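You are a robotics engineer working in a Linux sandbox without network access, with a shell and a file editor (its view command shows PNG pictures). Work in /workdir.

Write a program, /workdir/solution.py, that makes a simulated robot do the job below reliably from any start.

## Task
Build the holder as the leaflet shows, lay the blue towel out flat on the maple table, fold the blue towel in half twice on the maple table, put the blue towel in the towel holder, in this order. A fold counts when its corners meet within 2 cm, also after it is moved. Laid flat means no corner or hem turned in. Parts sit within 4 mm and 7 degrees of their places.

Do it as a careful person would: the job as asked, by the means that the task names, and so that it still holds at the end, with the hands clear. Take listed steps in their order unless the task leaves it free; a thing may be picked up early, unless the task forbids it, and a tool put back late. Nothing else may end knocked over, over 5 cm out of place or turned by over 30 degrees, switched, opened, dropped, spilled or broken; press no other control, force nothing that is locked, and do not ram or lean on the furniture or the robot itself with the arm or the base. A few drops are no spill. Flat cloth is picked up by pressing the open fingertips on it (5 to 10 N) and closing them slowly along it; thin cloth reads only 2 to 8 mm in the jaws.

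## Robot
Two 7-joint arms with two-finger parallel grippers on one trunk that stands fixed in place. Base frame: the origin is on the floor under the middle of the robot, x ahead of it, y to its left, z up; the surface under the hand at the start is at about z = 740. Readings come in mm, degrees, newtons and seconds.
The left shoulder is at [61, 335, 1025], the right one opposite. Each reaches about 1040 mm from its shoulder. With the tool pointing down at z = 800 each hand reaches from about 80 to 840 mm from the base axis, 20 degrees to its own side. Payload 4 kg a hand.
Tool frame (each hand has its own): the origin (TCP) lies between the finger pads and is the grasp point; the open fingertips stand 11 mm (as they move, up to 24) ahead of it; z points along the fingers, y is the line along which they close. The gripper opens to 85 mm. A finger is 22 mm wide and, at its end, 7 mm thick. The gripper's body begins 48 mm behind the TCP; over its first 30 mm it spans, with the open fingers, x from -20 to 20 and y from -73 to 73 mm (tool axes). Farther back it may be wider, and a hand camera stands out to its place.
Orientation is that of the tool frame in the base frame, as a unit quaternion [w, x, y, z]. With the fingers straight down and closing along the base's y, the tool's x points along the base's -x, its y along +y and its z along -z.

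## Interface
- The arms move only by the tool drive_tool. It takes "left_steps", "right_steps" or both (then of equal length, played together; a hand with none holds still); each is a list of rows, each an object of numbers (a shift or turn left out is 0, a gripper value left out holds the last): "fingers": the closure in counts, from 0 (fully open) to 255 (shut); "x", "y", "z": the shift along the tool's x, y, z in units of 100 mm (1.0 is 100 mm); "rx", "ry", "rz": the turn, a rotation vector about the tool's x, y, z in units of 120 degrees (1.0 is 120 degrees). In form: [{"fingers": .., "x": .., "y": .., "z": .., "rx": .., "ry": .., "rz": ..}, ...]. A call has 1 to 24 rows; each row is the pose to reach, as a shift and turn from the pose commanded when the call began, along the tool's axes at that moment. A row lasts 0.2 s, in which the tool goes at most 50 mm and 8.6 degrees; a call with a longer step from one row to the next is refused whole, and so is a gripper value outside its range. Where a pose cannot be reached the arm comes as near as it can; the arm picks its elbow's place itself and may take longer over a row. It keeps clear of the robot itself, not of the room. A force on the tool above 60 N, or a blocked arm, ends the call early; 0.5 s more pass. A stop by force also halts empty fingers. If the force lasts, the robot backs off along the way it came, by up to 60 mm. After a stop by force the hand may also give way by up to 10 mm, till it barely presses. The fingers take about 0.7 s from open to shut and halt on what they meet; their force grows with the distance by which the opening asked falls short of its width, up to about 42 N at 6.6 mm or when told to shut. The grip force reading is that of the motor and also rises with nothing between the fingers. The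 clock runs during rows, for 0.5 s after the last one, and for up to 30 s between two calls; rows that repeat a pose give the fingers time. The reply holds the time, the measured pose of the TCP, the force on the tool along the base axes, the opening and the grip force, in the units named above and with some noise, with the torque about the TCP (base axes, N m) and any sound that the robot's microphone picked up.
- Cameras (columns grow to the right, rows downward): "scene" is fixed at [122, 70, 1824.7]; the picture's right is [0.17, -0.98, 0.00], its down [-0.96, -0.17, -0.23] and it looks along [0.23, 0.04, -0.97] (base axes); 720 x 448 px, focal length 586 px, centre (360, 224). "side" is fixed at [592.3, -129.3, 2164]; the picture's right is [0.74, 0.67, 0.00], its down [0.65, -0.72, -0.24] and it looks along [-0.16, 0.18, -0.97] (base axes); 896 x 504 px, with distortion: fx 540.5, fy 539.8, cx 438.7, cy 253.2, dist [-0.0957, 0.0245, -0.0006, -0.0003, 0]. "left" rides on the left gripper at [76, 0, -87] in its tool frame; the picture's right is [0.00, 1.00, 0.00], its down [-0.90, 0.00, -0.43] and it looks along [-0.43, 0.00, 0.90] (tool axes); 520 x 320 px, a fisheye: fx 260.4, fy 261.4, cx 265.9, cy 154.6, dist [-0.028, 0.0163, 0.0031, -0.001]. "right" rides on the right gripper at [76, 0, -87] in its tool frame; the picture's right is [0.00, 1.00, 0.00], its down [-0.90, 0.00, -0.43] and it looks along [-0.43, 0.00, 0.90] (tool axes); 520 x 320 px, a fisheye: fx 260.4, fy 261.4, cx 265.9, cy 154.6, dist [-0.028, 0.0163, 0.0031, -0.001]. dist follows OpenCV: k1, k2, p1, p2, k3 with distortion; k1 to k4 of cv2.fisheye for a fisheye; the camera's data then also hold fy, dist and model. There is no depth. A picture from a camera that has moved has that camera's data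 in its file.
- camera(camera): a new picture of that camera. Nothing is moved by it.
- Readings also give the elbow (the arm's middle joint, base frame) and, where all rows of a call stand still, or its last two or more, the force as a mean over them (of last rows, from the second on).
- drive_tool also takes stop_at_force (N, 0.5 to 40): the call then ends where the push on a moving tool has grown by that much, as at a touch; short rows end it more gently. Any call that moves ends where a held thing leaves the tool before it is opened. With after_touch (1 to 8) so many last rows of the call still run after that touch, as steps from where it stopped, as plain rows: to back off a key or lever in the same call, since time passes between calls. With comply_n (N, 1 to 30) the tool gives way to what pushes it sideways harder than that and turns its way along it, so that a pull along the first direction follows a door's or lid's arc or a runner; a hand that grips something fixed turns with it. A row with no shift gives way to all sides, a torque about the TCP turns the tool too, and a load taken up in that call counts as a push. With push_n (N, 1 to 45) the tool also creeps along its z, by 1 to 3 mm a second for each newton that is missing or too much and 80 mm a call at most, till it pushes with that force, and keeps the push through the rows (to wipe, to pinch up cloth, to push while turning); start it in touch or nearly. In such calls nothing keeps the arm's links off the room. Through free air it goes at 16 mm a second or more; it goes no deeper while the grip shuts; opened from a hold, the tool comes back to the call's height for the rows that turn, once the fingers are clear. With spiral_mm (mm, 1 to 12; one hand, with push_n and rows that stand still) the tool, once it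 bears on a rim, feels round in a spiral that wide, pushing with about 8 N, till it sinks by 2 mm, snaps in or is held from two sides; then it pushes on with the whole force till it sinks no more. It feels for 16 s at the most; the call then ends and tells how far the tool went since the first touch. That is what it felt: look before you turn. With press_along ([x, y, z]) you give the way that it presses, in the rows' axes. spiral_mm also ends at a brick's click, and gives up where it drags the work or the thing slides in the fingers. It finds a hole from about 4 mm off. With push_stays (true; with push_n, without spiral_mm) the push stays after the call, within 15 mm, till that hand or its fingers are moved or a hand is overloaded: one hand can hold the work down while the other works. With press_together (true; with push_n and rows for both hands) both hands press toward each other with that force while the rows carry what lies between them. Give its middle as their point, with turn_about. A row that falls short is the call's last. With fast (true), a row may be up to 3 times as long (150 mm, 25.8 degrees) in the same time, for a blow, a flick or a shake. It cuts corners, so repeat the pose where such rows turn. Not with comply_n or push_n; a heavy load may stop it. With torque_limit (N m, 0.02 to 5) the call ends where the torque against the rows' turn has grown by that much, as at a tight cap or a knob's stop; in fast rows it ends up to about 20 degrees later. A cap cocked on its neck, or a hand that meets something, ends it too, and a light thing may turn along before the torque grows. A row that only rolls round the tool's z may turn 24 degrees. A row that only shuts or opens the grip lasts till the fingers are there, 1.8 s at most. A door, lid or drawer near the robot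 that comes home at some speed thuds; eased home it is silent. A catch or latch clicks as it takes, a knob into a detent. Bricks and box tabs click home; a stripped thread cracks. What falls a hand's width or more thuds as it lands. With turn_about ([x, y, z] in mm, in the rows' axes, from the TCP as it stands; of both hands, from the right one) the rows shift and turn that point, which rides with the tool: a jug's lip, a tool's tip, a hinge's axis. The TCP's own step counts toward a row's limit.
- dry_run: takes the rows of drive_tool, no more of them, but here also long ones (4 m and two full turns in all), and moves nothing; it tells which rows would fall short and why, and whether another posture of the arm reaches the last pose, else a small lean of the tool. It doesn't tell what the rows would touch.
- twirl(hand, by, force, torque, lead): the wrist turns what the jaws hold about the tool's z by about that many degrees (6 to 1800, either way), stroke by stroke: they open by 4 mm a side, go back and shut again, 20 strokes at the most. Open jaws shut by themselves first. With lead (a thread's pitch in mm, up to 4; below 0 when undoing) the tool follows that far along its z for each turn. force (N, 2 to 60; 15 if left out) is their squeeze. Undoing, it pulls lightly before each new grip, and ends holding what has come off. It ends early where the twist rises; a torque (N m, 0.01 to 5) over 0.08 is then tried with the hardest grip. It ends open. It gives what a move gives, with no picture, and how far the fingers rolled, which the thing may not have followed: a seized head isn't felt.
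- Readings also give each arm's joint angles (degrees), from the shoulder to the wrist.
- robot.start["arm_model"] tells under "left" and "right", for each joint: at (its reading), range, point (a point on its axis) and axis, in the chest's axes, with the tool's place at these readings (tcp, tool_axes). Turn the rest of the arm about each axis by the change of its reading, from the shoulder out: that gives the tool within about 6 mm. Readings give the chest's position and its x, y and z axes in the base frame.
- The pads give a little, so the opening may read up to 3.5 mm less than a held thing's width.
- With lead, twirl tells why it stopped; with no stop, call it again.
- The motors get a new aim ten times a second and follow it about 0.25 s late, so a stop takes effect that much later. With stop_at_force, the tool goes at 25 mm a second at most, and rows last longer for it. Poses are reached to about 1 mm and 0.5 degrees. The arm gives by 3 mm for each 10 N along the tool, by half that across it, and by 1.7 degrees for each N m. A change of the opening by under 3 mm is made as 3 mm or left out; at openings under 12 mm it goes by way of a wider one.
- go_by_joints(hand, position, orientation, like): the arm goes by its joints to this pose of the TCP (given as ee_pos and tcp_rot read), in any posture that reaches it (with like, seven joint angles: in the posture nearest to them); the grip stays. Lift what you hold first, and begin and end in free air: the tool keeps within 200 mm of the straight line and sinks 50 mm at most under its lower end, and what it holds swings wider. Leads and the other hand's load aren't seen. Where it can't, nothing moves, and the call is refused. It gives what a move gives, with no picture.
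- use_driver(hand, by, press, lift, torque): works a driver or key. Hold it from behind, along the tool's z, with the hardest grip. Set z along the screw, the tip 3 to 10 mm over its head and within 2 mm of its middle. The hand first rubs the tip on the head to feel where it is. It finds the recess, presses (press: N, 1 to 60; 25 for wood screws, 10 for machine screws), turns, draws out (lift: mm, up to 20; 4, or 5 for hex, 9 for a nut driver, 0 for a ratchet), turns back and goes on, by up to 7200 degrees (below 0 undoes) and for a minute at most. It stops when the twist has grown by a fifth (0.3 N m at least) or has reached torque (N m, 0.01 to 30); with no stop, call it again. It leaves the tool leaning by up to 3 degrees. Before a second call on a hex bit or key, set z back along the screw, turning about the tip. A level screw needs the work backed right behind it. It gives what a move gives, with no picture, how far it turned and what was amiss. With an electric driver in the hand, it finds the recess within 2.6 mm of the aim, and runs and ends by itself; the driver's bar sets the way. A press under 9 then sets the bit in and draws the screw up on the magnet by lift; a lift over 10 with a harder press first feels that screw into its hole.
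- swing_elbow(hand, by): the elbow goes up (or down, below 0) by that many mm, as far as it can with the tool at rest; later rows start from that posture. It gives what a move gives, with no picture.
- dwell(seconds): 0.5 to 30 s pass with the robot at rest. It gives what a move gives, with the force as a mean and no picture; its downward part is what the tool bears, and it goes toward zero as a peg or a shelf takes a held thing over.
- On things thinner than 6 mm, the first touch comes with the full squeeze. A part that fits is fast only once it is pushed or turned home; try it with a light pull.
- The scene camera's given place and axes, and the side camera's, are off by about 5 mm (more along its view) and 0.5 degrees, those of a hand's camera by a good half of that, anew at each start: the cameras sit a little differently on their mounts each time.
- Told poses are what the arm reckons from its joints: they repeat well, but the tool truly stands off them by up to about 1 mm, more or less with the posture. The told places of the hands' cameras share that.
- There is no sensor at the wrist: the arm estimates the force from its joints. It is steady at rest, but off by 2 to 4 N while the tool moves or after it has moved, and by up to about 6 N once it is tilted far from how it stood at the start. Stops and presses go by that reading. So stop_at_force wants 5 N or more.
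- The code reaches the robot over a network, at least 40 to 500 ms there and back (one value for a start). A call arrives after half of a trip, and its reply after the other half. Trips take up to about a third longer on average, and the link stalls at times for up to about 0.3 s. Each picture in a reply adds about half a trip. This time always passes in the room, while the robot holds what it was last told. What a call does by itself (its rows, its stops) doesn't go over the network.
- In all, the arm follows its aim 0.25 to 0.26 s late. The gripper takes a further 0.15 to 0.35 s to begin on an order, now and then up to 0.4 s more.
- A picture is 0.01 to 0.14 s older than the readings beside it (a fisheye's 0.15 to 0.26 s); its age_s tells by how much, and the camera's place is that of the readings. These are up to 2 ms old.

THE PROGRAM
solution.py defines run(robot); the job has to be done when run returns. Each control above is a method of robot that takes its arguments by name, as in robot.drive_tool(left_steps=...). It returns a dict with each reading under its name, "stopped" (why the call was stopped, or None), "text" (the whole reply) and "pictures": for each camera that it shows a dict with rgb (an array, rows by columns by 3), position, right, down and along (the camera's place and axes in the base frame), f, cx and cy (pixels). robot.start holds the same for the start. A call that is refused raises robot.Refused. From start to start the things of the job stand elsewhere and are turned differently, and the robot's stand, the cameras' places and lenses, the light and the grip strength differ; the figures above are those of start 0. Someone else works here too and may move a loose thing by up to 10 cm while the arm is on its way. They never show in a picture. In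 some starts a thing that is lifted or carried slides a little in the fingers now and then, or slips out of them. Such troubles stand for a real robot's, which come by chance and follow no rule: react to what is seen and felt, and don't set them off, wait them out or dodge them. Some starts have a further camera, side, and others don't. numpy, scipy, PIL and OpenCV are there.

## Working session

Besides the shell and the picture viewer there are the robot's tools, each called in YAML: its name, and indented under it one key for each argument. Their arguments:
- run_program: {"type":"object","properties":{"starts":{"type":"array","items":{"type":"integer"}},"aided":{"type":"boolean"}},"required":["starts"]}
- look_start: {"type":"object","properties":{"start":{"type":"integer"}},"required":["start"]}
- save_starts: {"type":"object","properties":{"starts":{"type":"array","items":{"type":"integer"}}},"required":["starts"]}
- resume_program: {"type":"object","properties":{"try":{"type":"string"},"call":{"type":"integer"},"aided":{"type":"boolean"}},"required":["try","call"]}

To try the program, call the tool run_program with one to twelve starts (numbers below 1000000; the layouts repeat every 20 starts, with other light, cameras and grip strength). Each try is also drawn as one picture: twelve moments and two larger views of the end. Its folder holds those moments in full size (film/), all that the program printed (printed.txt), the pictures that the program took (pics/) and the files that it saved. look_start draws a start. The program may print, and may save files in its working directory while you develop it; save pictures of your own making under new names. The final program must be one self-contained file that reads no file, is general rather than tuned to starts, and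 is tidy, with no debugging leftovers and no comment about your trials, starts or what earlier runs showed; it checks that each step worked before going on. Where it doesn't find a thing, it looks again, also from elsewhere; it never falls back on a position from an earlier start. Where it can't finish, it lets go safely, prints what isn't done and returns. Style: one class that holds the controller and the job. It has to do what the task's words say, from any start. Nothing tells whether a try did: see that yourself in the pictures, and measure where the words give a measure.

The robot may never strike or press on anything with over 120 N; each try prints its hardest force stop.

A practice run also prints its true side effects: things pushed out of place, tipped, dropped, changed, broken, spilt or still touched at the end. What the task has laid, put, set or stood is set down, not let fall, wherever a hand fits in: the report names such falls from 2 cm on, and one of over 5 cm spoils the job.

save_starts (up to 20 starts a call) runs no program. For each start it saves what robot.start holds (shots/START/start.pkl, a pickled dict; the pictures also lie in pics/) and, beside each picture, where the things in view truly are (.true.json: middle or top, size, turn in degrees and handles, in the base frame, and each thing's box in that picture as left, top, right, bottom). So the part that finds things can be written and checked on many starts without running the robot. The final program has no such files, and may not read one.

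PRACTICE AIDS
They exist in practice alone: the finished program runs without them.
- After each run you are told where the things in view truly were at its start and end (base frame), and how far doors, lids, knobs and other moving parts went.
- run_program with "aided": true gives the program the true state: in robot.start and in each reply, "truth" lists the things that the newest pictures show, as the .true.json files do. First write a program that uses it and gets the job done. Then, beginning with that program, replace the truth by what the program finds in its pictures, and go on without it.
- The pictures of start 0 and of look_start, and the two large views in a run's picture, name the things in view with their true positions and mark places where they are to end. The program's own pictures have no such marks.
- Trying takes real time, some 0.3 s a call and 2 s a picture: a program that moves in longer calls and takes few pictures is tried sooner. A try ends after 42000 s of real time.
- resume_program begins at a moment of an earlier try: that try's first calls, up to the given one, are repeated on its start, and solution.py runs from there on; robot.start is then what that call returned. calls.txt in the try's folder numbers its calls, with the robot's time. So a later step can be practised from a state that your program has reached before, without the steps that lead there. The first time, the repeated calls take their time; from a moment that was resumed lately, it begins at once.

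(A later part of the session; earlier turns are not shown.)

```bash
cd /workdir; cat src/a_head.py src/b_move.py
```

```text
"""Build the towel holder, lay the towel flat, fold it twice and put it in the holder.

Lengths are in mm, angles in degrees and forces in N, in the robot's base frame. A hand's pose is
(x, y, z, yaw, pitch, roll), where x, y, z is the place of its shut fingertips. Everything is found
with the two hand cameras, which are first calibrated on the holder's base.
"""
from contextlib import suppress
from itertools import chain, combinations, permutations, product
from types import SimpleNamespace

import cv2
import numpy as np
from scipy.optimize import differential_evolution
from scipy.spatial.transform import Rotation

HANDS = {'left': 1, 'right': -1}                 # each with the sign of y on its side
TABLE = 740.0                   # height of the table top
EDGE = 195.0                    # x of its near edge
TIP = 24.0                      # shut fingertips ahead of the TCP
WRIST = 309.0                   # wrist behind the TCP
UPPER_ARM, FOREARM = 421.0, 314.0
REACH = (268.0, 705.0)          # wrist distances from the shoulder that the arms manage
OPEN = 85.0                     # the jaws' widest opening
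CLEAR = 900.0                   # fingertip height for going from place to place
CARRY = 843.0                   # height of a carried slat's lower edge

BASE = (284.0, 224.0, 19.0)     # parts as length, width, height
SIDE = (260.0, 10.0, 60.0)
CROSS = (236.0, 10.0, 68.0)
GROOVE = (261.8, 11.8, 12.0)
GROOVE_OFFSET = 98.0            # grooves from the base's middle line
NOTCH_OFFSET = 110.0            # a side slat's notch from its middle
BITE = 36.0                     # how far the fingertips reach down a slat
SEARCH = (0, 1.3, -1.3, 2.6, -2.6, 3.9, -3.9, 5.2, -5.2)    # offsets at which a seat is felt for

TOWEL = (390.0, 270.0)
STRIPES = 38.6                  # the pitch of its white stripes, which run lengthwise
MARGINS = (23.5, 13.5)          # the first stripe's middle from either long hem
STRIP, PACKET = (390.0, 135.0), (195.0, 135.0)      # the towel folded once and twice
PINCH, WIDE = 48.0, 82.0        # the openings from which one layer, or all layers, are pinched up
INSET = 12.0                    # how far inside a hem the middle of a fingertip goes

CELL = 2.0                      # the top view's grid covers the table within reach
GRID = np.stack(np.meshgrid(np.arange(150, 720, CELL), np.arange(-560, 800, CELL), indexing='ij'), -1)


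def unit(v):
    return np.asarray(v, float) / (np.linalg.norm(v, axis=-1, keepdims=True) + 1e-12)


def heading(angle):
    return np.array([np.cos(np.radians(angle)), np.sin(np.radians(angle))])


def bearing(v):
    return float(np.degrees(np.arctan2(v[1], v[0])))


def wrap(angle, about=0.0, period=360.0):
    return about + (angle - about + period / 2) % period - period / 2


def angle_between(axes, others):
    return np.degrees(Rotation.from_matrix(axes.T @ others).magnitude())


def pose(place, yaw, pitch=0.0, roll=0.0):
    return np.array([*place, yaw, pitch, roll], float)


def frame(yaw, pitch=0.0, roll=0.0):
    """Tool axes: pitch leans the fingers about their closing line, roll leans them along it."""
    return Rotation.from_euler('ZXY', [yaw, roll, 180 - pitch], degrees=True).as_matrix()


def one_row(origin, start, place, axes):
    """The place and axes, or as much of the way to them as one row may go."""
    shift, turn = place - origin, Rotation.from_matrix(start.T @ axes).as_rotvec(degrees=True)
    share = 1 / max(1, np.linalg.norm(shift) / 49.5, np.linalg.norm(turn) / 8.5)
    return origin + share * shift, start @ Rotation.from_rotvec(share * turn, degrees=True).as_matrix()


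def drawn_back(width):
    """How far the fingertips stand behind their shut place at this opening."""
    return 57 * (np.cos(np.radians(6)) - np.sqrt(1 - (width / 114 - 0.1045) ** 2))


def part(size, middle, axes):
    """A box whose axes run along its length, width and height."""
    return SimpleNamespace(size=size, middle=np.array(middle, float), axes=axes, yaw=bearing(axes[:, 0]))


def standing(size, xy, bottom, yaw, tilt=0.0, lean=0.0):
    """A part with its lowest corner at the height bottom; tilt dips its front end, lean turns it about its length."""
    axes = Rotation.from_euler('ZYX', [yaw, tilt, lean], degrees=True).as_matrix()
    return part(size, [*xy, bottom + abs(axes[2]) @ size / 2], axes)


def foot(thing):
    return thing.middle[2] - abs(thing.axes[2]) @ thing.size / 2


def local(thing, along, across=0.0):
    """The xy of a point given in a part's own axes."""
    return thing.middle[:2] + along * heading(thing.yaw) + across * heading(thing.yaw + 90)


def sample(view, image, points):
    """The image's values where these points show in the view; 0 outside the picture."""
    x, y, z = np.moveaxis((points - view.place) @ view.axes, -1, 0)
    radius = np.hypot(x, y) + 1e-9
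    angle = np.arctan2(radius, z)
    scale = angle * np.polyval([*view.dist[::-1], 1], np.minimum(angle, 1.4) ** 2) / radius
    column, row = x * scale * view.focal[0] + view.centre[0], y * scale * view.focal[1] + view.centre[1]
    return cv2.remap(image, np.atleast_2d(column).astype(np.float32), np.atleast_2d(row).astype(np.float32),
                     cv2.INTER_LINEAR).reshape(x.shape + image.shape[2:])


def overhead(view, image, z):
    """The image as a top view of the plane at height z."""
    return sample(view, image, np.dstack([GRID, np.full(GRID.shape[:2], z)]))


def hits(thing, eye, points):
    """Which sight lines from the eye through the points meet the part."""
    axes, half = thing.axes, np.array(thing.size) / 2
    origin, rays = (eye - thing.middle) @ axes, (points - eye) @ axes + 1e-9
    a, b = (-half - origin) / rays, (half - origin) / rays
    return np.minimum(a, b).max(-1) < np.maximum(a, b).min(-1)


def outline(thing, eye):
    """Points on the part's outline as seen from the eye, and unit normals toward the brighter side."""
    axes, half = thing.axes, np.array(thing.size) / 2
    near = (eye - thing.middle) @ axes
    edges = []
    for (i, j), a, b in product(combinations(range(3), 2), (-1, 1), (-1, 1)):
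        if (a * near[i] > half[i]) != (b * near[j] > half[j]):
            out = a * np.eye(3)[i] + b * np.eye(3)[j]
            edges.append((out * half, 3 - i - j, half[3 - i - j], np.zeros(3)))
    if thing.size == BASE:
        for side, (i, j), a in product((-1, 1), ((0, 1), (1, 0)), (-1, 1)):
            middle = np.array([0, side * GROOVE_OFFSET, half[2]])
            edges.append((middle + a * GROOVE[i] / 2 * np.eye(3)[i], j, GROOVE[j] / 2, middle))
    points, normals = [], []
    for middle, k, length, inside in edges:
        steps = np.linspace(3 - length, length - 3, max(2, int(length / 3)))
        normal = unit(np.cross(middle - near, np.eye(3)[k]))
        points.append(middle + steps[:, None] * np.eye(3)[k])
        normals.append(np.tile(normal * np.sign(normal @ (middle - inside)), (len(steps), 1)))
    return np.vstack(points) @ axes.T + thing.middle, np.vstack(normals) @ axes.T


def inside(thing, xy, margin=0.0):
    """Which of the points lie within the part's footprint, grown by the margin."""
    offset = xy - thing.middle[:2]
    return ((abs(offset @ heading(thing.yaw)) < thing.size[0] / 2 + margin)
            & (abs(offset @ heading(thing.yaw + 90)) < thing.size[1] / 2 + margin))


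def oblongs(evidence, size, rim, least, step=3):
    """The xy and yaw of oblongs, best first, in a top view that is 1 on them and -1 around them."""
    reach = int((np.hypot(*size[:2]) / 2 + rim) / CELL) + 1
    offsets = np.moveaxis(np.mgrid[-reach:reach + 1, -reach:reach + 1], 0, -1) * CELL
    yaws, scores = np.arange(-90, 90, step), []
    for yaw in yaws:
        shape = standing(size, (0, 0), 0, yaw)
        inner = inside(shape, offsets)
        outer = inside(shape, offsets, rim) & ~inner
        kernel = (inner / inner.sum() - outer / outer.sum()).astype(np.float32) / 2
        scores.append(cv2.filter2D(evidence, -1, kernel, borderType=cv2.BORDER_CONSTANT))
    score, yaw = np.max(scores, 0), yaws[np.argmax(scores, 0)]
    while score.max() > least:
        at = np.unravel_index(score.argmax(), score.shape)
        yield GRID[at], float(yaw[at])
        score[inside(standing(size, GRID[at], 0, yaw[at]), GRID, rim)] = 0


def likeness(states, size, views):
    """How well slats match the unexplained walnut and edges in the views; a state holds standing's numbers."""
    half, unit_axes = np.array(size) / 2, np.eye(3)
    edges = [(a * unit_axes[i], b * unit_axes[j], step * unit_axes[3 - i - j], weight)
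             for (i, j), steps, weight in (((1, 2), np.linspace(-0.75, 0.75, 8), 1), ((0, 2), [0], 3),
                                           ((0, 1), [-0.35, 0.35], 2))
             for a, b, step in product((-1, 1), (-1, 1), steps)]
    first, second, steps, weights = map(np.array, zip(*edges))
    rim, out = (first + second + steps) * half, 2.5 * (first + second)
    rounded = (second[:, 2] > 0) & ((first[:, 0] < 0) | (first[:, 0] > 0) & (size == CROSS))
    rim[rounded] -= 1.1 * out[rounded]
    core = np.array(list(product(np.linspace(-0.9, 0.9, 6), [0], (-0.7, 0, 0.7)))) * half
    axes = Rotation.from_euler('ZYX', states[:, 3:], degrees=True).as_matrix()
    middles = states[:, :3] + np.outer(abs(axes[:, 2]) @ half, [0, 0, 1])
    points = middles[:, None] + np.vstack([rim, rim - out, rim + out, core]) @ axes.transpose(0, 2, 1)
    score = 0
    for view in views:
        eye = np.einsum('nij,ni->nj', axes, view.place - middles)
        a, b = (eye @ normals.T > abs(normals) @ half for normals in (first, second))
        on, within, beyond, body = np.split(sample(view, view.unexplained, points), len(rim) * np.arange(1, 4), 1)
        score += (np.average(on[..., 1], 1, (a | b) * weights) + 0.4 * body[..., 0].mean(1)
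                  + 0.3 * np.average((within - beyond)[..., 0], 1, (a ^ b) * weights))
    return score / len(views)


def evolve(seeds, size, views):
    """The score and the slat that evolve from these states."""
    seeds = seeds + np.random.default_rng(0).normal(0, 1.2, (50, 6))
    low, high = seeds.min(0) - [25, 25, 25, 10, 15, 25], seeds.max(0) + [25, 25, 25, 10, 15, 25]
    low[2] = TABLE
    result = differential_evolution(
        lambda states: -likeness(states.T, size, views), list(zip(low, high)), strategy='randtobest1bin', maxiter=200,
        tol=0.002, init=seeds, mutation=(0.4, 0.9), recombination=0.9, polish=False, vectorized=True,
        updating='deferred', seed=0)
    return -result.fun, standing(size, result.x[:2], *result.x[2:])


def best_slat(sizes, views):
    """The score and the slat that match the views best."""
    rng, count, found = np.random.default_rng(0), 4000, []
    walnut = np.mean([overhead(view, view.unexplained[..., 0], TABLE + 35) for view in views], 0)
    cells = GRID[(walnut > 0.25) & (GRID[..., 0] > 220) & (GRID[..., 0] < 560)]
    if len(cells) < 50:
        return 0.0, None
    for leans in (np.zeros(count), np.where(rng.random(count) < 0.5, 90, rng.uniform(20, 160, count))):
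        yaws = np.where(rng.random(count) < 0.5, rng.normal(0, 12, count), rng.uniform(-90, 90, count))
        seeds = np.column_stack([rng.choice(cells, count), TABLE + rng.choice([0, 12, 19, 28, 67], count),
                                 yaws, np.zeros(count), leans])
        seeds = seeds[np.argsort(-likeness(seeds, sizes[0], views))[:50]]
        found += [evolve(seeds, size, views) for size in set(sizes)]
    slat = notched(max(found, key=lambda pair: pair[0])[1], views)
    angles = Rotation.from_matrix(slat.axes).as_euler('ZYX', degrees=True)
    return evolve(np.array([*slat.middle[:2], foot(slat), *angles]), slat.size, views)


def notched(slat, views):
    """The slat with its axes turned so that its notches are where the views show them."""
    places, edge = ([NOTCH_OFFSET], 1) if slat.size == SIDE else ([-GROOVE_OFFSET, GROOVE_OFFSET], -1)
    spots = [((0, 0, edge), (0, 0, edge * slat.size[2] / 2))]
    spots += [((0, side, 0), (0, 5 * side, edge * (slat.size[2] / 2 - depth))) for side in (-1, 1) for depth in (6, 16)]
    scores = {}
    for flip in ((1, 1, 1), (-1, -1, 1), (1, -1, -1), (-1, 1, -1)):
        axes, scores[flip] = slat.axes * flip, 0.0
        for view, along, (normal, spot) in product(views, places, spots):
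            lines = np.add.outer([along, 0.7 * along], np.arange(-8, 9, 1.0))[..., None] * [1, 0, 0] + spot
            points = slat.middle + lines @ axes.T
            notch, plain = sample(view, view.ridge, points).mean(1)
            facing = unit(view.place - points[0, 8]) @ axes @ normal
            scores[flip] += max(facing, 0) ** 2 * (notch - plain - 0.06) * sample(view, view.free, points).min()
    return part(slat.size, slat.middle, slat.axes * max(scores, key=scores.get))


def disc(cells):
    return cv2.getStructuringElement(cv2.MORPH_ELLIPSE, (cells, cells))


def read(image, xy):
    """A top view's values at these places."""
    cells = np.clip(np.rint((xy - GRID[0, 0]) / CELL).astype(int), 0, np.array(image.shape) - 1)
    return image[cells[..., 0], cells[..., 1]]


def own_corners(towel):
    """The places on the towel's outline that look most like its own corners, with the ways of the long and short hem."""
    patch = np.array(list(product((5, 13, 21, 29), np.arange(3, 40, 3.0))))
    rim = np.array([(-6, b) for b in range(-6, 37, 6)] + [(a, -6) for a in range(0, 25, 6)], float)
    found = []
    for yaw, turn in product(range(0, 360, 6), (90, -90)):
        ways = np.array([heading(yaw), heading(yaw + turn)])
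        places = towel.outline[:, None] + patch @ ways
        blue, white = read(towel.blue, places), read(towel.white, places)
        bare = 1 - read(towel.cloth, towel.outline[:, None] + rim @ ways).mean(1)
        for margin in MARGINS:
            off = abs(wrap(patch[:, 1] - margin, 0, STRIPES))
            scores = blue[:, (off > 10) & (patch[:, 1] > 4)].mean(1) * white[:, off < 5].mean(1) * bare ** 2
            found += [(scores[i], i, ways) for i in np.argsort(-scores)[:40]]
    corners = []
    for score, i, ways in sorted(found, key=lambda entry: -entry[0]):
        if len(corners) < 6 and all(np.linalg.norm(towel.outline[i] - corner.xy) > 30 for corner in corners):
            corners.append(SimpleNamespace(xy=towel.outline[i], hems=ways, score=score))
    return corners


def hems(towel):
    """For each hem that starts at a likely corner: its length, how far it shows, and its two ends.

    An end has its xy, its score, and the ways along the hem and into the cloth.
    """
    corners = own_corners(towel)
    for length, order in zip(TOWEL, (1, -1)):
        ends = [SimpleNamespace(xy=corner.xy, score=corner.score, along=corner.hems[::order][0], into=corner.hems[::order][1])
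                for corner in corners]
        for end in ends:
            runs = (towel.outline - end.xy) @ end.along - 0.6 * abs((towel.outline - end.xy) @ end.into)
            xy = towel.outline[runs.argmax()]
            back = unit(end.xy - xy)
            tip = SimpleNamespace(xy=xy, score=0.4, along=back, into=heading(wrap(bearing(back) + 90, bearing(end.into), 180)))
            yield length, runs.max(), end, next(
                (other for other in ends if other.score > 0.6 and np.linalg.norm(other.xy - xy) < 25
                 and other.along @ tip.along > 0.8 and other.into @ tip.into > 0.7), tip)


def four_sides(points):
    """The corners, in turn, of the four straight sides along an outline, and how far it strays from them."""
    corners = cv2.boxPoints(cv2.minAreaRect(points.astype(np.float32))).astype(float)
    for _ in range(2):
        lines = []
        for a, b in zip(corners, np.roll(corners, -1, 0)):
            across = unit([a[1] - b[1], b[0] - a[0]])
            along, off = (points - a) @ (b - a) / np.sum((b - a) ** 2), (points - a) @ across
            side = (abs(along - 0.5) < 0.44) & (abs(off) < 25)
            slope, start = np.polyfit(along[side], off[side], 1) if side.sum() > 10 else (0, 0)
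            lines.append(np.cross([*(a + start * across), 1], [*(b + (start + slope) * across), 1]))
        meetings = np.cross(np.roll(lines, 1, 0), lines)
        corners = meetings[:, :2] / meetings[:, 2:]
    strays = [abs(cv2.pointPolygonTest(shape.astype(np.float32), tuple(map(float, point)), True))
              for shape, others in ((corners, points), (points, corners)) for point in others]
    return corners, max(strays)


def measures(towel, size, stray):
    """Whether the towel lies as an oblong of this size, from which its outline strays by no more than this."""
    sides = np.roll(towel.sides, -int(towel.sides[1] > towel.sides[0]))
    return towel.stray < stray and np.all(abs(sides - [*size, *size]) < stray + 3)


class TowelJob:
    """The controller and the job."""

    def __init__(self, robot):
        self.robot, self.reading = robot, robot.start
        self.shoulder = {hand: np.array(robot.start['chest position']) + [61, side * 335, 0] for hand, side in HANDS.items()}
        self.mount = {hand: np.zeros(6) for hand in HANDS}      # each camera's error in shift and turn
        self.calibrated = set()
        self.tint = dict.fromkeys(HANDS, (0, 0.16, -0.35))      # the most table each camera has seen, and its colour
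        self.at, self.sent = {}, {}                             # last aim as a pose, and as TCP place and axes
        self.held = {}                                          # the opening under which a hand has lost its load
        self.base = None
        self.seated = []                                        # the places that hold their slat
        self.lane = None                                        # the free table's range in y, beside the holder
        self.dragged = False                                    # whether the last move dragged the towel
        for hand in HANDS:
            self.sync(hand)

    # ------------------------------------------------------------------ moving

    def axes(self, hand):
        return Rotation.from_quat(np.roll(self.reading[hand + '_tcp_rot'], -1)).as_matrix()

    def tip(self, hand):
        return self.reading[hand + '_ee_pos'] + TIP * self.axes(hand)[:, 2]

    def width(self, hand):
        return self.reading[hand + '_grip_width']

    def sync(self, hand):
        """Take the measured pose as the aim. The wrist's joint tells which full turn the yaw is in."""
        axes, tip = self.axes(hand), self.tip(hand)
        yaw, roll, pitch = Rotation.from_matrix(axes * [-1, 1, -1]).as_euler('ZXY', degrees=True)
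        forearm = tip - (TIP + WRIST) * axes[:, 2] - self.reading[hand + '_elbow']
        twist = self.reading[hand + '_joint angles'][6] * HANDS[hand]
        self.at[hand] = pose(tip, wrap(yaw, bearing(forearm) - 180 - twist), -pitch, roll)
        self.sent[hand] = tip - TIP * axes[:, 2], axes

    def easy_yaw(self, hand, xy):
        """The yaw at which the wrist is in the middle of its range."""
        return bearing(xy[:2] - self.shoulder[hand][:2]) - 180

    def posture(self, hand, aim):
        """The wrist's bearing and distance from the shoulder, and the lean of an upright arm's upper part."""
        wrist = aim[:3] - (TIP + WRIST) * frame(*aim[3:])[:, 2] - self.shoulder[hand]
        far = np.linalg.norm(wrist)
        lift = np.arccos(np.clip((UPPER_ARM ** 2 + far ** 2 - FOREARM ** 2) / (2 * UPPER_ARM * far), -1, 1))
        return bearing(wrist), far, np.degrees(np.arccos(wrist[2] / far) - lift)

    def reaches(self, hand, aim, margin=3.0):
        """Whether the arm takes this pose with its elbow ahead of the shoulder and the wrist within its turn."""
        toward, far, lean = self.posture(hand, aim)
        return REACH[0] + margin < far < REACH[1] - margin and lean > 9 and 8 < toward - aim[3] < 352

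    def vantage(self, hand, xy, height, yaw=None, slant=0.0, above=0.0):
        """A pose in which the camera, at this height, sees the place this far above the picture's middle."""
        yaw, target = self.easy_yaw(hand, xy) if yaw is None else yaw, np.array([*xy, TABLE + 30])
        for pitch in sorted(range(-55, 16, 4), key=lambda pitch: abs(pitch + 25 - above - slant)):
            sight = frame(yaw, pitch + 25 - above)[:, 2]
            camera = target + sight * (height - target[2]) / sight[2]
            aim = pose(camera - frame(yaw, pitch) @ [76, 0, -87 - TIP], yaw, pitch)
            if self.reaches(hand, aim):
                break
        return aim

    def holding(self, hand, thing, grip):
        """The pose of a hand whose pose in the part's own axes is grip."""
        turned = thing.axes @ frame(*grip[3:]) * [-1, 1, -1]
        yaw, roll, pitch = Rotation.from_matrix(turned).as_euler('ZXY', degrees=True)
        aim = pose(thing.middle + thing.axes @ grip[:3], yaw, -pitch, roll)
        aim[3] = wrap(yaw, self.posture(hand, aim)[0] - 180)
        return aim

    def tool(self, hand, aim):
        """The TCP's place and axes for a pose, leaning as far as the arm's reach demands."""
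        axes, arm = frame(*aim[3:]), aim[:3] - self.shoulder[hand]
        far, long = np.linalg.norm(arm), TIP + WRIST
        least, most = np.arccos(np.clip((far ** 2 + long ** 2 - np.square(REACH)) / (2 * long * far), -1, 1))
        angle = np.arccos(np.clip(axes[:, 2] @ arm / far, -1, 1))
        lean = unit(np.cross(arm, axes[:, 2])) * (np.clip(angle, least, most) - angle)
        axes = Rotation.from_rotvec(lean).as_matrix() @ axes
        return aim[:3] - TIP * axes[:, 2], axes

    def play(self, paths, widths=None, **options):
        """Drive the hands through their poses, one to a row. True if they arrived.

        A load that leaves its hand raises InterruptedError with the place where that happened.
        """
        count = len(next(iter(paths.values())))
        for first in range(0, count, 24):
            span = range(first, min(count, first + 24))
            rows = {hand + '_steps': [] for hand in paths}
            last = dict(self.sent)
            for hand, i in product(paths, span):
                origin, start = self.sent[hand]
                place, axes = last[hand] = one_row(*last[hand], *self.tool(hand, paths[hand][i]))
                turn = Rotation.from_matrix(start.T @ axes).as_rotvec(degrees=True)
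                values = np.concatenate([(place - origin) @ start / 100, turn / 120]).tolist()
                row = dict(zip(('x', 'y', 'z', 'rx', 'ry', 'rz'), values))
                if widths and hand in widths:
                    row['fingers'] = float(np.clip(255 * (1 - np.broadcast_to(widths[hand], count)[i] / OPEN), 0, 255))
                rows[hand + '_steps'].append(row)
            self.reading = self.robot.drive_tool(**rows, **options)
            arrived = [self.arrived(hand, paths[hand][span[-1]], options.get('push_n')) for hand in paths]
            for hand, least in self.held.items():
                if self.width(hand) < least:
                    del self.held[hand]
                    raise InterruptedError(self.tip(hand)[:2])
            if not all(arrived):
                return False
        return True

    def arrived(self, hand, aim, push):
        """Note where a call has left the hand's aim, and tell whether it is the one asked for."""
        place, axes = self.tool(hand, aim)
        measured = np.array(self.reading[hand + '_ee_pos'])
        off, askew = np.linalg.norm(measured - place), angle_between(axes, self.axes(hand))
        if push and askew < 3:
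            measured += 0.3 * push * axes[:, 2]         # the arm gives by this much
            self.at[hand], self.sent[hand] = pose(measured + TIP * axes[:, 2], *aim[3:]), (measured, axes)
        elif self.reading['stopped'] or off > 8 or askew > 3:
            self.sync(hand)
            return False
        else:
            self.at[hand] = aim.copy()
            self.sent[hand] = place if off < 1.5 else measured, axes if askew < 0.7 else self.axes(hand)
        return not self.reading['stopped']

    def trace(self, curve, step=45.0, turn=8.0, hold=0, ease=False, widths=None, **options):
        """Follow a curve, which gives the hands' poses from 0 to 1, in rows of this step and turn."""
        knots = np.linspace(0, 1, 41)
        cost = np.full(40, 1e-6)
        for hand in curve(0):
            tools = [self.tool(hand, curve(u)[hand]) for u in knots]
            cost = np.maximum(cost, [max(np.linalg.norm(b[0] - a[0]) / step, angle_between(a[1], b[1]) / turn)
                                     for a, b in zip(tools, tools[1:])])
        total = np.concatenate([[0], np.cumsum(cost)])
        gains = np.ones(int(np.ceil(total[-1])) + 2 * ease)
        if ease and len(gains) > 4:
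            gains[[0, 1, -2, -1]] = 1 / 3, 2 / 3, 2 / 3, 1 / 3
        rows = [curve(u) for u in np.interp(np.cumsum(gains) / gains.sum() * total[-1], total, knots)]
        rows += rows[-1:] * hold
        return self.play({hand: [row[hand] for row in rows] for hand in rows[0]}, widths, **options)

    def go(self, aims, **options):
        start = {hand: self.at[hand].copy() for hand in aims}
        return self.trace(lambda u: {hand: start[hand] + u * (aims[hand] - start[hand]) for hand in aims}, **options)

    def carry(self, aims, **options):
        """Take both hands to their poses, turning the line between them rather than shortening it on the way."""
        start = {hand: self.at[hand].copy() for hand in HANDS}
        first, last = ((poses['left'] - poses['right'])[:2] for poses in (start, aims))

        def curve(u):
            gap = (1 - u) * np.linalg.norm(first) + u * np.linalg.norm(last)
            bulge = gap * heading(bearing(first) + u * wrap(bearing(last) - bearing(first))) - (1 - u) * first - u * last
            return {hand: (1 - u) * start[hand] + u * aims[hand] + pose([*(side * bulge / 2), 0], 0)
                    for hand, side in HANDS.items()}
        return self.trace(curve, **options)

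    def shift(self, hands, by, **options):
        return self.go({hand: self.at[hand] + pose(by, 0) for hand in hands}, **options)

    def press(self, hands, force, rows=3, **options):
        """Press along the fingers from where the hands are."""
        return self.play({hand: [self.at[hand]] * rows for hand in hands}, push_n=force, **options)

    def grip(self, hands, width):
        self.held = {hand: least for hand, least in self.held.items() if hand not in hands}
        self.play({hand: [self.at[hand]] * 3 for hand in hands}, {hand: width for hand in hands})

    def untangle(self, hand):
        """Bring an arm whose elbow has gone round the shoulder back to an upright posture."""
        joints = self.reading[hand + '_joint angles']
        if joints[1] > 0 and abs(joints[2]) < 120:
            return
        aim = pose([430, np.clip(self.at[hand][1], *self.shoulder[hand][1] + [-150, 150]), 980], self.at[hand][3])
        toward, _, lean = self.posture(hand, aim)
        twist = np.clip(toward - 180 - aim[3], -150, 150)
        aim[3] = toward - 180 - twist
        place, axes = self.tool(hand, aim)
        side = HANDS[hand]
        with suppress(self.robot.Refused):
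            self.reading = self.robot.go_by_joints(
                hand=hand, position=place.tolist(), orientation=np.roll(Rotation.from_matrix(axes).as_quat(), 1).tolist(),
                like=[float(-side * toward), float(lean), 0, 95, 0, 70, float(side * twist)])
            self.sync(hand)

    def travel(self, aims, **options):
        """Go to poses by way of a height that clears everything on the table."""
        def lifted(aim):
            return aim + pose([0, 0, max(0, CLEAR - aim[2])], 0)
        for _ in range(3):
            low = {hand: lifted(self.at[hand]) for hand in aims if self.at[hand][2] < CLEAR - 5}
            if low:
                self.go(low)
            for hand in aims:
                self.untangle(hand)
            down = {hand: aim for hand, aim in aims.items() if aim[2] < CLEAR}
            if self.go({hand: lifted(aim) for hand, aim in aims.items()}, **options) and (not down or self.go(down)):
                return
        if any(np.linalg.norm(self.at[hand][:3] - aim[:3]) > 80 for hand, aim in aims.items()):
            raise RuntimeError('a hand could not get to its place')

    def use(self, hand):
        """Take the other hand out of this one's way."""
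        other, side = ('right', -1) if hand == 'left' else ('left', 1)
        rest = pose([340, side * 560, 960], -180)
        if np.linalg.norm(self.at[other][:3] - rest[:3]) > 10:
            self.travel({other: rest})

    def set_down(self):
        """Lower whatever is still held, over the free table if that is known, and let go."""
        hands, self.held = list(self.held), {}
        if hands:
            xy = np.mean([self.at[hand][:2] for hand in hands], 0)
            if self.lane:
                self.shift(hands, [*(np.clip(xy, (330, self.lane[0] + 60), (520, self.lane[1] - 50)) - xy), 0])
            self.shift(hands, [0, 0, TABLE + 5 - min(self.at[hand][2] for hand in hands)], step=10, stop_at_force=9)
        for hand in HANDS:
            if self.at[hand][2] < CLEAR or hand in hands:
                self.let_go(hand, self.width(hand))
```

```bash
cd /workdir; cat src/c_see.py src/y_dev.py; sed -n 1,60p lab.py; cat e43.py
```

```text
    # ------------------------------------------------------------------ seeing

    def look(self, hand):
        return self.develop(hand, self.robot.camera(camera=hand)['pictures'][hand], self.width(hand))

    def develop(self, hand, picture, width=OPEN):
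        """Turn a hand camera's picture into a view with maps of the materials in it."""
        rgb = picture['rgb'].astype(np.float32)
        view = SimpleNamespace(
            hand=hand, told=np.array(picture['position'], float),
            told_axes=np.array([picture['right'], picture['down'], picture['along']], float).T,
            focal=np.array([picture['f'], picture['fy']]), centre=np.array([picture['cx'], picture['cy']]),
            dist=np.array(picture['dist'], float), grey=cv2.GaussianBlur(rgb.mean(2), (0, 0), 0.7))
        self.aim(view)
        x, y = np.meshgrid(*((np.arange(n) - c) / f for n, c, f in zip(rgb.shape[1::-1], view.centre, view.focal)))
        angle = radius = np.hypot(x, y) + 1e-9
        for _ in range(3):
            angle = radius / np.polyval([*view.dist[::-1], 1], angle ** 2)
        view.rays = np.dstack([x * np.sin(angle) / radius, y * np.sin(angle) / radius, np.cos(angle)])
        if width > OPEN - 5:
            fingers = (y > 0.56) | ((y > 0.12) & (abs(x) > 0.30) & (abs(x) < 0.28 + 1.7 * y))
        else:
            fingers = (abs(x) < 0.1) | ((y > 0.07) & (abs(x) < 0.23)) | (y > 0.27)
        view.free = (~fingers & (radius < 0.97)).astype(np.float32)
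        view.free[[0, 1, -2, -1]] = 0
        red, green, blue = np.moveaxis(np.log(cv2.GaussianBlur(rgb, (0, 0), 0.8) + 4), -1, 0)
        warm, cool = red - green, blue - green
        table = (overhead(view, view.free, TABLE) > 0.99) & (abs(GRID[..., 0] - 390) < 170)
        light, peak, *tones = (overhead(view, image, TABLE)[table]
                               for image in (green, cv2.dilate(rgb.max(2), np.ones((3, 3))), warm, cool))
        maple = (light > np.percentile(light, 80) - 0.35) & (peak < 252) & (tones[1] < -0.15)
        if maple.sum() > self.tint[hand][0]:
            self.tint[hand] = maple.sum(), *(np.median(tone[maple]) for tone in tones)
        warm, cool = warm - self.tint[hand][1], cool - self.tint[hand][2]
        redness = warm + 0.45 * cool        # shadows leave this as it is
        level = np.percentile(view.grey[view.free > 0], 75)
        lit = np.clip((view.grey / level - 0.12) / 0.15, 0, 1)
        view.walnut = np.clip((redness - 0.075) / 0.04, -1, 1) * lit * view.free
        slope = np.hypot(np.hypot(*np.gradient(np.log(view.grey + 0.1 * level))),
                         np.hypot(*np.gradient(np.clip(redness, -0.02, 0.17))) * 5 * lit)
        view.ridge = (slope / np.hypot(cv2.dilate(slope, np.ones((5, 5))), 0.05)) ** 2 * view.free
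        view.blueness = cool - warm         # 0 on the table, 0.4 on white and over 1 on the towel's blue
        return view

    def aim(self, view):
        """Place the view's camera by what is known of its mount."""
        shift, turn = self.mount[view.hand][:3], self.mount[view.hand][3:]
        view.place = view.told + view.told_axes @ shift
        view.axes = view.told_axes @ Rotation.from_rotvec(turn, degrees=True).as_matrix()

    def edges(self, view, thing, others, span):
        """The part's visible outline points, their normals, and how many pixels off the edge is found."""
        points, normals = outline(thing, view.place)
        step = normals * np.linalg.norm(points - view.place, axis=1, keepdims=True) / view.focal[0]
        offsets = np.arange(-span - 1, span + 1.1, 0.5)
        probes = points[:, None] + offsets[:, None] * step[:, None]
        keep = sample(view, view.free, probes).min(1) > 0.99
        for other in others:
            keep &= ~hits(other, view.place, points + 3 * step) & ~hits(other, view.place, points)
        profile = sample(view, view.grey, probes)
        rise = (profile[:, 2:] - profile[:, :-2]) / (profile.mean(1, keepdims=True) + 15)
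        peak = np.argmax((rise * np.exp(-(offsets[1:-1] / span) ** 2 / 2))[:, 1:-1], 1) + 1
        before, top, after = (rise[np.arange(len(rise)), peak + k] for k in (-1, 0, 1))
        found = offsets[peak + 1] + 0.25 * np.clip((after - before) / np.maximum(2 * top - before - after, 1e-6), -2, 2)
        return points[keep], normals[keep], found[keep], np.clip(top[keep] / 0.12, 0, 1) ** 2

    def fit(self, thing, views, others=(), calibrate=False, spans=(9, 6, 4, 3, 2.5, 2.5)):
        """Move the part, and if asked the camera's mount, onto the edges seen. Gives the share that fits."""
        hand, share = views[0].hand, 0.0
        spread = np.array([30, 30, 10, 1, 3, 3, 3, 0.3, 0.3, 0.3])      # part, edge blur, camera shift and turn
        spread[3:] *= 1 if calibrate else 1e-3
        for span in spans:
            rows, found, weights = [], [], []
            for view in views:
                points, normals, offsets, strength = self.edges(view, thing, others, span)
                rays = points - view.place
                gain = normals * view.focal[0] / np.linalg.norm(rays, axis=1, keepdims=True)
                rows.append(np.column_stack([
                    gain[:, :2], np.radians(np.cross(points - thing.middle, gain)[:, 2]), np.ones(len(gain)),
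                    -gain @ view.axes, -np.radians(np.cross(rays, gain)) @ view.axes]))
                found.append(offsets)
                weights.append(strength)
            rows, found, weights = np.vstack(rows), np.concatenate(found), np.concatenate(weights)
            if len(found) < 20:
                return 0.0
            prior = np.concatenate([np.zeros(4), -self.mount[hand] * calibrate])
            error = found
            for width in (span, span / 2, span / 4, span / 4):
                weighted = rows.T * weights / (1 + (error / width) ** 2)
                change = np.linalg.solve(weighted @ rows + np.diag(spread ** -2.0),
                                         weighted @ found + prior * spread ** -2.0)
                error = found - rows @ change
            vars(thing).update(vars(standing(BASE, thing.middle[:2] + change[:2], TABLE, thing.yaw + change[2])))
            if calibrate:
                self.mount[hand] = self.mount[hand] + change[4:]
                for view in views:
                    self.aim(view)
            share = float(np.mean((abs(error) < 1.2) & (weights > 0.1)))
        return share

    def see_slats(self, views):
        """The loose slats that show in the views."""
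        grooves = [standing(GROOVE, local(self.base, 0, side * GROOVE_OFFSET), TABLE + BASE[2] - GROOVE[2], self.base.yaw)
                   for side in (-1, 1)]
        table = standing((600, 1110, 0), (420, self.base.middle[1] + 305), TABLE, 0)
        known = [self.slat_place(name) for name in self.seated]
        sizes, found = [SIDE, SIDE, CROSS][len(known):], []
        while sizes:
            for view in views:
                rays = view.rays @ view.axes.T
                ground = view.place[:2] + rays[..., :2] * (TABLE - view.place[2]) / np.minimum(rays[..., 2:], -0.01)
                on_base, *others = (hits(thing, view.place, view.place + rays)
                                    for thing in (self.base, *grooves, *known, *found))
                new = view.free * inside(table, ground) * ~np.any(others, 0)
                plain = sum(cv2.erode(new * region, np.ones((5, 5))) for region in (on_base, ~on_base))
                maps = np.dstack([np.where(on_base, 0.5, view.walnut) * new, (view.ridge - 0.3) * plain])
                view.unexplained = cv2.GaussianBlur(maps.astype(np.float32), (0, 0), 0.6)
            score, slat = best_slat(sizes, views)
            self.say(slat and f'  see{len(views)} {score:.2f} {slat.size[0]} {slat.middle} {slat.yaw:.0f} up{slat.axes[:, 2] * 10}' or 'none', [])
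            if score < 0.3:
                break
            slat.score = score
            found.append(slat)
            sizes.remove(slat.size)
        return found

    def towel_in(self, views, z=TABLE + 2):
        """The towel's outline and top views of what all views agree on at this height; None if it does not show."""
        tones = [np.where(overhead(view, view.free, z) > 0.99, overhead(view, view.blueness, z), np.nan) for view in views]
        low, high = (np.nan_to_num(extreme.reduce(tones)) for extreme in (np.fmin, np.fmax))
        pale = np.clip((low - 0.2) / 0.1, 0, 1)
        near = cv2.dilate((high > 0.8).astype(np.uint8), disc(23))
        _, labels = cv2.connectedComponents(near * (pale > 0.5))
        areas = np.bincount(labels[high > 0.8], minlength=2)[1:]
        if areas.max() * CELL ** 2 < 5000:
            return None
        cloth = (labels == areas.argmax() + 1) & (low > 0.35 * cv2.dilate(low, disc(5)))
        cloth = cv2.morphologyEx(cloth.astype(np.uint8), cv2.MORPH_CLOSE, disc(9))
        shape = max(cv2.findContours(cloth, cv2.RETR_EXTERNAL, cv2.CHAIN_APPROX_NONE)[0], key=len)
        outline = GRID[shape[:, 0, 1], shape[:, 0, 0]]
        corners, stray = four_sides(outline)
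        return SimpleNamespace(
            blue=np.clip((low - 0.55) / 0.3, 0, 1), white=pale * np.clip((1 - high) / 0.3, 0, 1), cloth=cloth,
            other=(pale > 0.5) & (near == 0), outline=outline, corners=corners, stray=stray, middle=GRID[cloth > 0].mean(0),
            sides=np.linalg.norm(corners - np.roll(corners, -1, 0), axis=1))


import pickle, time, sys
np.set_printoptions(precision=1, suppress=True, linewidth=200)
class Spy:
    def __init__(s, robot):
        s.r = robot; s.Refused = robot.Refused; s.start = robot.start; s.n = 0; s.calls = 0; s.truth = robot.start.get('truth'); s.T = time.time(); s.last = None
        if 'left_ee_pos' not in s.start or 'chest position' not in s.start: s.start = s.dwell(seconds=0.5)
    def camera(s, camera):
        r = s.r.camera(camera=camera); s.n += 1; s.calls += 1; c = dict(r['pictures'][camera])
        if 'truth' in r: c['truth'] = s.truth = r['truth']
        c['reading'] = s.last and {k: v for k, v in s.last.items() if k not in ('pictures', 'text', 'arm_model', 'truth')}
        pickle.dump(c, open(f'p{s.n:03d}_{camera}_{sys._getframe(2).f_code.co_name.replace("_", "")}.pkl', 'wb')); return r
    def __getattr__(s, name):
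        def f(**k):
            r = getattr(s.r, name)(**k); s.calls += 1
            if 'left_ee_pos' in r: s.last = r
            with open('log.txt', 'a') as o: o.write(f"#{s.calls} {sys._getframe(1).f_code.co_name} { {a: b for a, b in k.items() if 'steps' not in a} } {r['text']}\n")
            return r
        return f
class Dev(TowelJob):
    def say(s, tag, hs=HANDS):
        r = s.reading
        with open('say.txt', 'a') as o: print(tag, f"#{s.robot.calls} t{r['clock']:.0f}({time.time()-s.robot.T:.0f})", (r['stopped'] or '')[:7], *[f"{h[0]}: {s.tip(h)} F{r[h+'_contact_force']} w{r[h+'_grip_width']}" for h in hs], file=o)
    inject = 0; rng = None
    def play(s, paths, widths=None, **k):
        h = next(iter(paths)); who = sys._getframe(3).f_code.co_name + sys._getframe(4).f_code.co_name
        if s.inject and h in s.held and s.held[h] > 2 and not k and not widths and len(paths[h]) > 4:
            s.rng = s.rng or np.random.default_rng(int(s.robot.start['left_ee_pos'][0] * 1000 + s.robot.start['pictures']['left']['f'] * 100))
            if s.rng.random() < 0.3:
                s.inject -= 1; i = int(s.rng.integers(2, len(paths[h]))); w = s.held.pop(h) + 6
                TowelJob.play(s, {h: paths[h][:i + 1]}, {h: [0] * (i - 1) + [w + 12] * 2}); s.say('INJECT', [h]); s.held = {}
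                raise InterruptedError(s.tip(h)[:2])
        return TowelJob.play(s, paths, widths, **k)
    def true(s, name, cam=None):
        if cam: s.robot.camera(cam)
        return [t for t in s.robot.truth if t['name'] == name]
    def layout(s):
        B = s.true('slat board')[0]['centre']
        L = [(360,461),(397,461),(392,469),(395,462),(367,467),(367,461),(390,461),(380,465),(380,415),(371,460),(369,470),(405,469),(380,468),(364,569),(359,466),(409,411),(384,466),(372,567),(396,462),(385,520)]
        return int(np.argmin(np.linalg.norm(np.array(L) - B[:2], axis=1)))
    def towel_in(s, views, *a):
        t = TowelJob.towel_in(s, views, *a); T = s.true('blue towel') if s.robot.truth else []
        m = f'SEE p{s.robot.n} ' + (f'stray {t.stray:.0f} sides {t.sides.round()} mid {t.middle.round()}' if t else 'none')
        if T:
            C = np.array(T[0]['own_corners']); d = lambda i, j: round(float(np.linalg.norm(C[i] - C[j])))
            m += f" | open {T[0]['lies_open']} top {T[0]['top_z']:.0f} L {d(0,3)} {d(1,2)} S {d(0,1)} {d(2,3)} D {d(0,2)} {d(1,3)} {(C - [0,0,740]).astype(int).tolist()}".replace(', ', ',')
        s.say(m, []); return t
    def cn(s, tag='', cam='scene'):
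        r = s.robot.r.camera(camera=cam); T = [t for t in r['truth'] if t['name'] == 'blue towel']
        if not T: s.say(tag + ' unseen', []); return None
        C = np.array(T[0]['own_corners']); d = lambda i, j: round(float(np.linalg.norm(C[i] - C[j])))
        s.say(f"{tag} open {T[0]['lies_open']} top {T[0]['top_z']:.0f} L {d(0,3)} {d(1,2)} S {d(0,1)} {d(2,3)} D {d(0,2)} {d(1,3)} {(C - [0,0,740]).astype(int).tolist()}".replace(', ', ','), []); return C
    def load(s, mounts):
        s.mount = {h: np.array(m) for h, m in mounts.items()}; s.calibrated = set(HANDS); s.robot.truth = s.robot.r.camera(camera='scene')['truth']
        B = [t for t in s.true('towel holder') if 'centre' in t][0]; s.base = standing(BASE, B['centre'][:2], TABLE, B['yaw'] + 90)
class Lab(Dev):
    ims = []
    def snap(s, hand, tag, box=(130, 390, 120, 320)):
        c = s.robot.r.camera(camera=hand)['pictures'][hand]['rgb'][box[2]:box[3], box[0]:box[1]]
        im = cv2.resize(np.ascontiguousarray(c[..., ::-1]), None, fx=1.25, fy=1.25, interpolation=cv2.INTER_CUBIC)
        cv2.putText(im, tag, (3, 14), 0, 0.5, (0, 0, 255), 1, cv2.LINE_AA); s.ims.append(im)
    def sheet(s, cols, name='sheet.png'):
        ims = s.ims + [0 * s.ims[0]] * (-len(s.ims) % cols)
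        cv2.imwrite(name, np.vstack([np.hstack(ims[i:i + cols]) for i in range(0, len(ims), cols)]))
    def aimj(s, hand, edge, out, gap, width, roll=0, yaw=None, pitch=None):
        """gap: how far the outer finger's inner face stands outside the edge"""
        xy = edge + (gap - width / 2) * out
        yaw = wrap(bearing(out) + 90, s.easy_yaw(hand, xy), 180) if yaw is None else yaw
        aim = s.footing(hand, xy, yaw)
        if pitch is not None: aim[4] = pitch; aim[2] = TABLE + 11 * abs(np.sin(np.radians(pitch)))
        aim[5] = -roll * out @ heading(aim[3] + 90)
        return aim
    def truetowel(s):
        """towel of the last look"""
        return s.see_towel()
    def geom(s, towel, toward, end, spots, splay):
        corners = np.roll(towel.corners, int(abs(unit(towel.corners[1] - towel.corners[0]) @ toward) < 0.7), 0)
        right, left = sorted(((corners[0] + corners[1]) / 2, (corners[2] + corners[3]) / 2), key=sum)
        length = (corners[1] - corners[0] + corners[2] - corners[3]) / 2
        line = unit(unit(left - right) + heading(wrap(bearing(length) + 90, bearing(left - right), 180)))
        aims, ends = {}, {}
        for hand, inset in spots.items():
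            offset = HANDS[hand] * (np.linalg.norm(left - right) / 2 - inset)
            xy = (left + right) / 2 + offset * line
            yaw = wrap(bearing(-HANDS[hand] * line), s.easy_yaw(hand, xy)); z = TABLE + 11 * np.sin(np.radians(splay))
            aims[hand] = pose([*xy, z], yaw, splay); ends[hand] = pose([*(end + offset * toward[::-1]), z], 90 * round(yaw / 90), splay)
        return aims, ends, np.linalg.norm(length)
    shots = False
    def say(s, tag, hs=HANDS):
        Dev.say(s, tag, hs)
        if s.shots and tag in ('closed', 'pinched', 'low'):
            for h in s.shots: s.snap(h, f'{tag} {h} {s.width(h)}')
    def stroke(s, outward, start, end, push):
        if s.shots and end == 0:
            s.press(outward, push)
            for h in s.shots: s.snap(h, f'touch {h}')
        Dev.stroke(s, outward, start, end, push)
    def C(s): return np.array([t for t in s.robot.r.camera(camera='scene')['truth'] if t['name'] == 'blue towel'][0]['own_corners'])
    def close(s, hands, start, end, push, rows=8):
        widths = np.interp(np.arange(1, rows + 4), [0, rows], [start, end])
        paths = {h: [s.at[h] + pose((drawn_back(w) - drawn_back(start)) * s.axes(h)[:, 2], 0) for w in widths] for h in hands}
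        return s.play(paths, dict.fromkeys(hands, widths), push_n=push)
def LL(c): return np.array([np.linalg.norm(c[0] - c[3]), np.linalg.norm(c[1] - c[2])]).round()
def variant(V):
    import os
    for i in range(len(V)):
        try: os.mkdir(f'/tmp/variants/{i}'); print('VARIANT', V[i]); return V[i]
        except FileExistsError: pass
def show(tag, c): print(f'{tag:8s} {c[0].astype(int).tolist()} c1{(c[1]-c[0]).astype(int).tolist()} c2{(c[2]-c[0]).astype(int).tolist()} c3{(c[3]-c[0]).astype(int).tolist()} M{max(np.linalg.norm(a-b) for a in c for b in c):.0f}'.replace(', ', ','))
def axes_of(c):
    u = unit((c[2] + c[3] - c[0] - c[1])[:2]); return c[:, :2].mean(0), u, np.array([u[1], -u[0]])
def down(J, aims, width):
    if J.at['left'][2] > 850: return J.touch(aims, width)
    J.go({h: a + pose([0, 0, 32], 0) for h, a in aims.items()}, widths=dict.fromkeys(aims, width), hold=1)
    J.go({h: a + pose(drawn_back(width) * frame(*a[3:])[:, 2], 0) for h, a in aims.items()}, step=8, stop_at_force=9)
def run(robot):
    J = Dev(Spy(robot)); k = J.layout(); J.say(f'layout {k}', []); J.moves = 8
    try:
        try: J.build_holder(); J.say('BUILT', []); J.find_base('right')
        finally: open('mount.txt', 'w').write(repr({h: m.tolist() for h, m in J.mount.items()}))
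        J.pack_towel()
    except (RuntimeError, InterruptedError, robot.Refused) as e: J.say(f'FAILED {e!r}'); print('FAILED', e)
```

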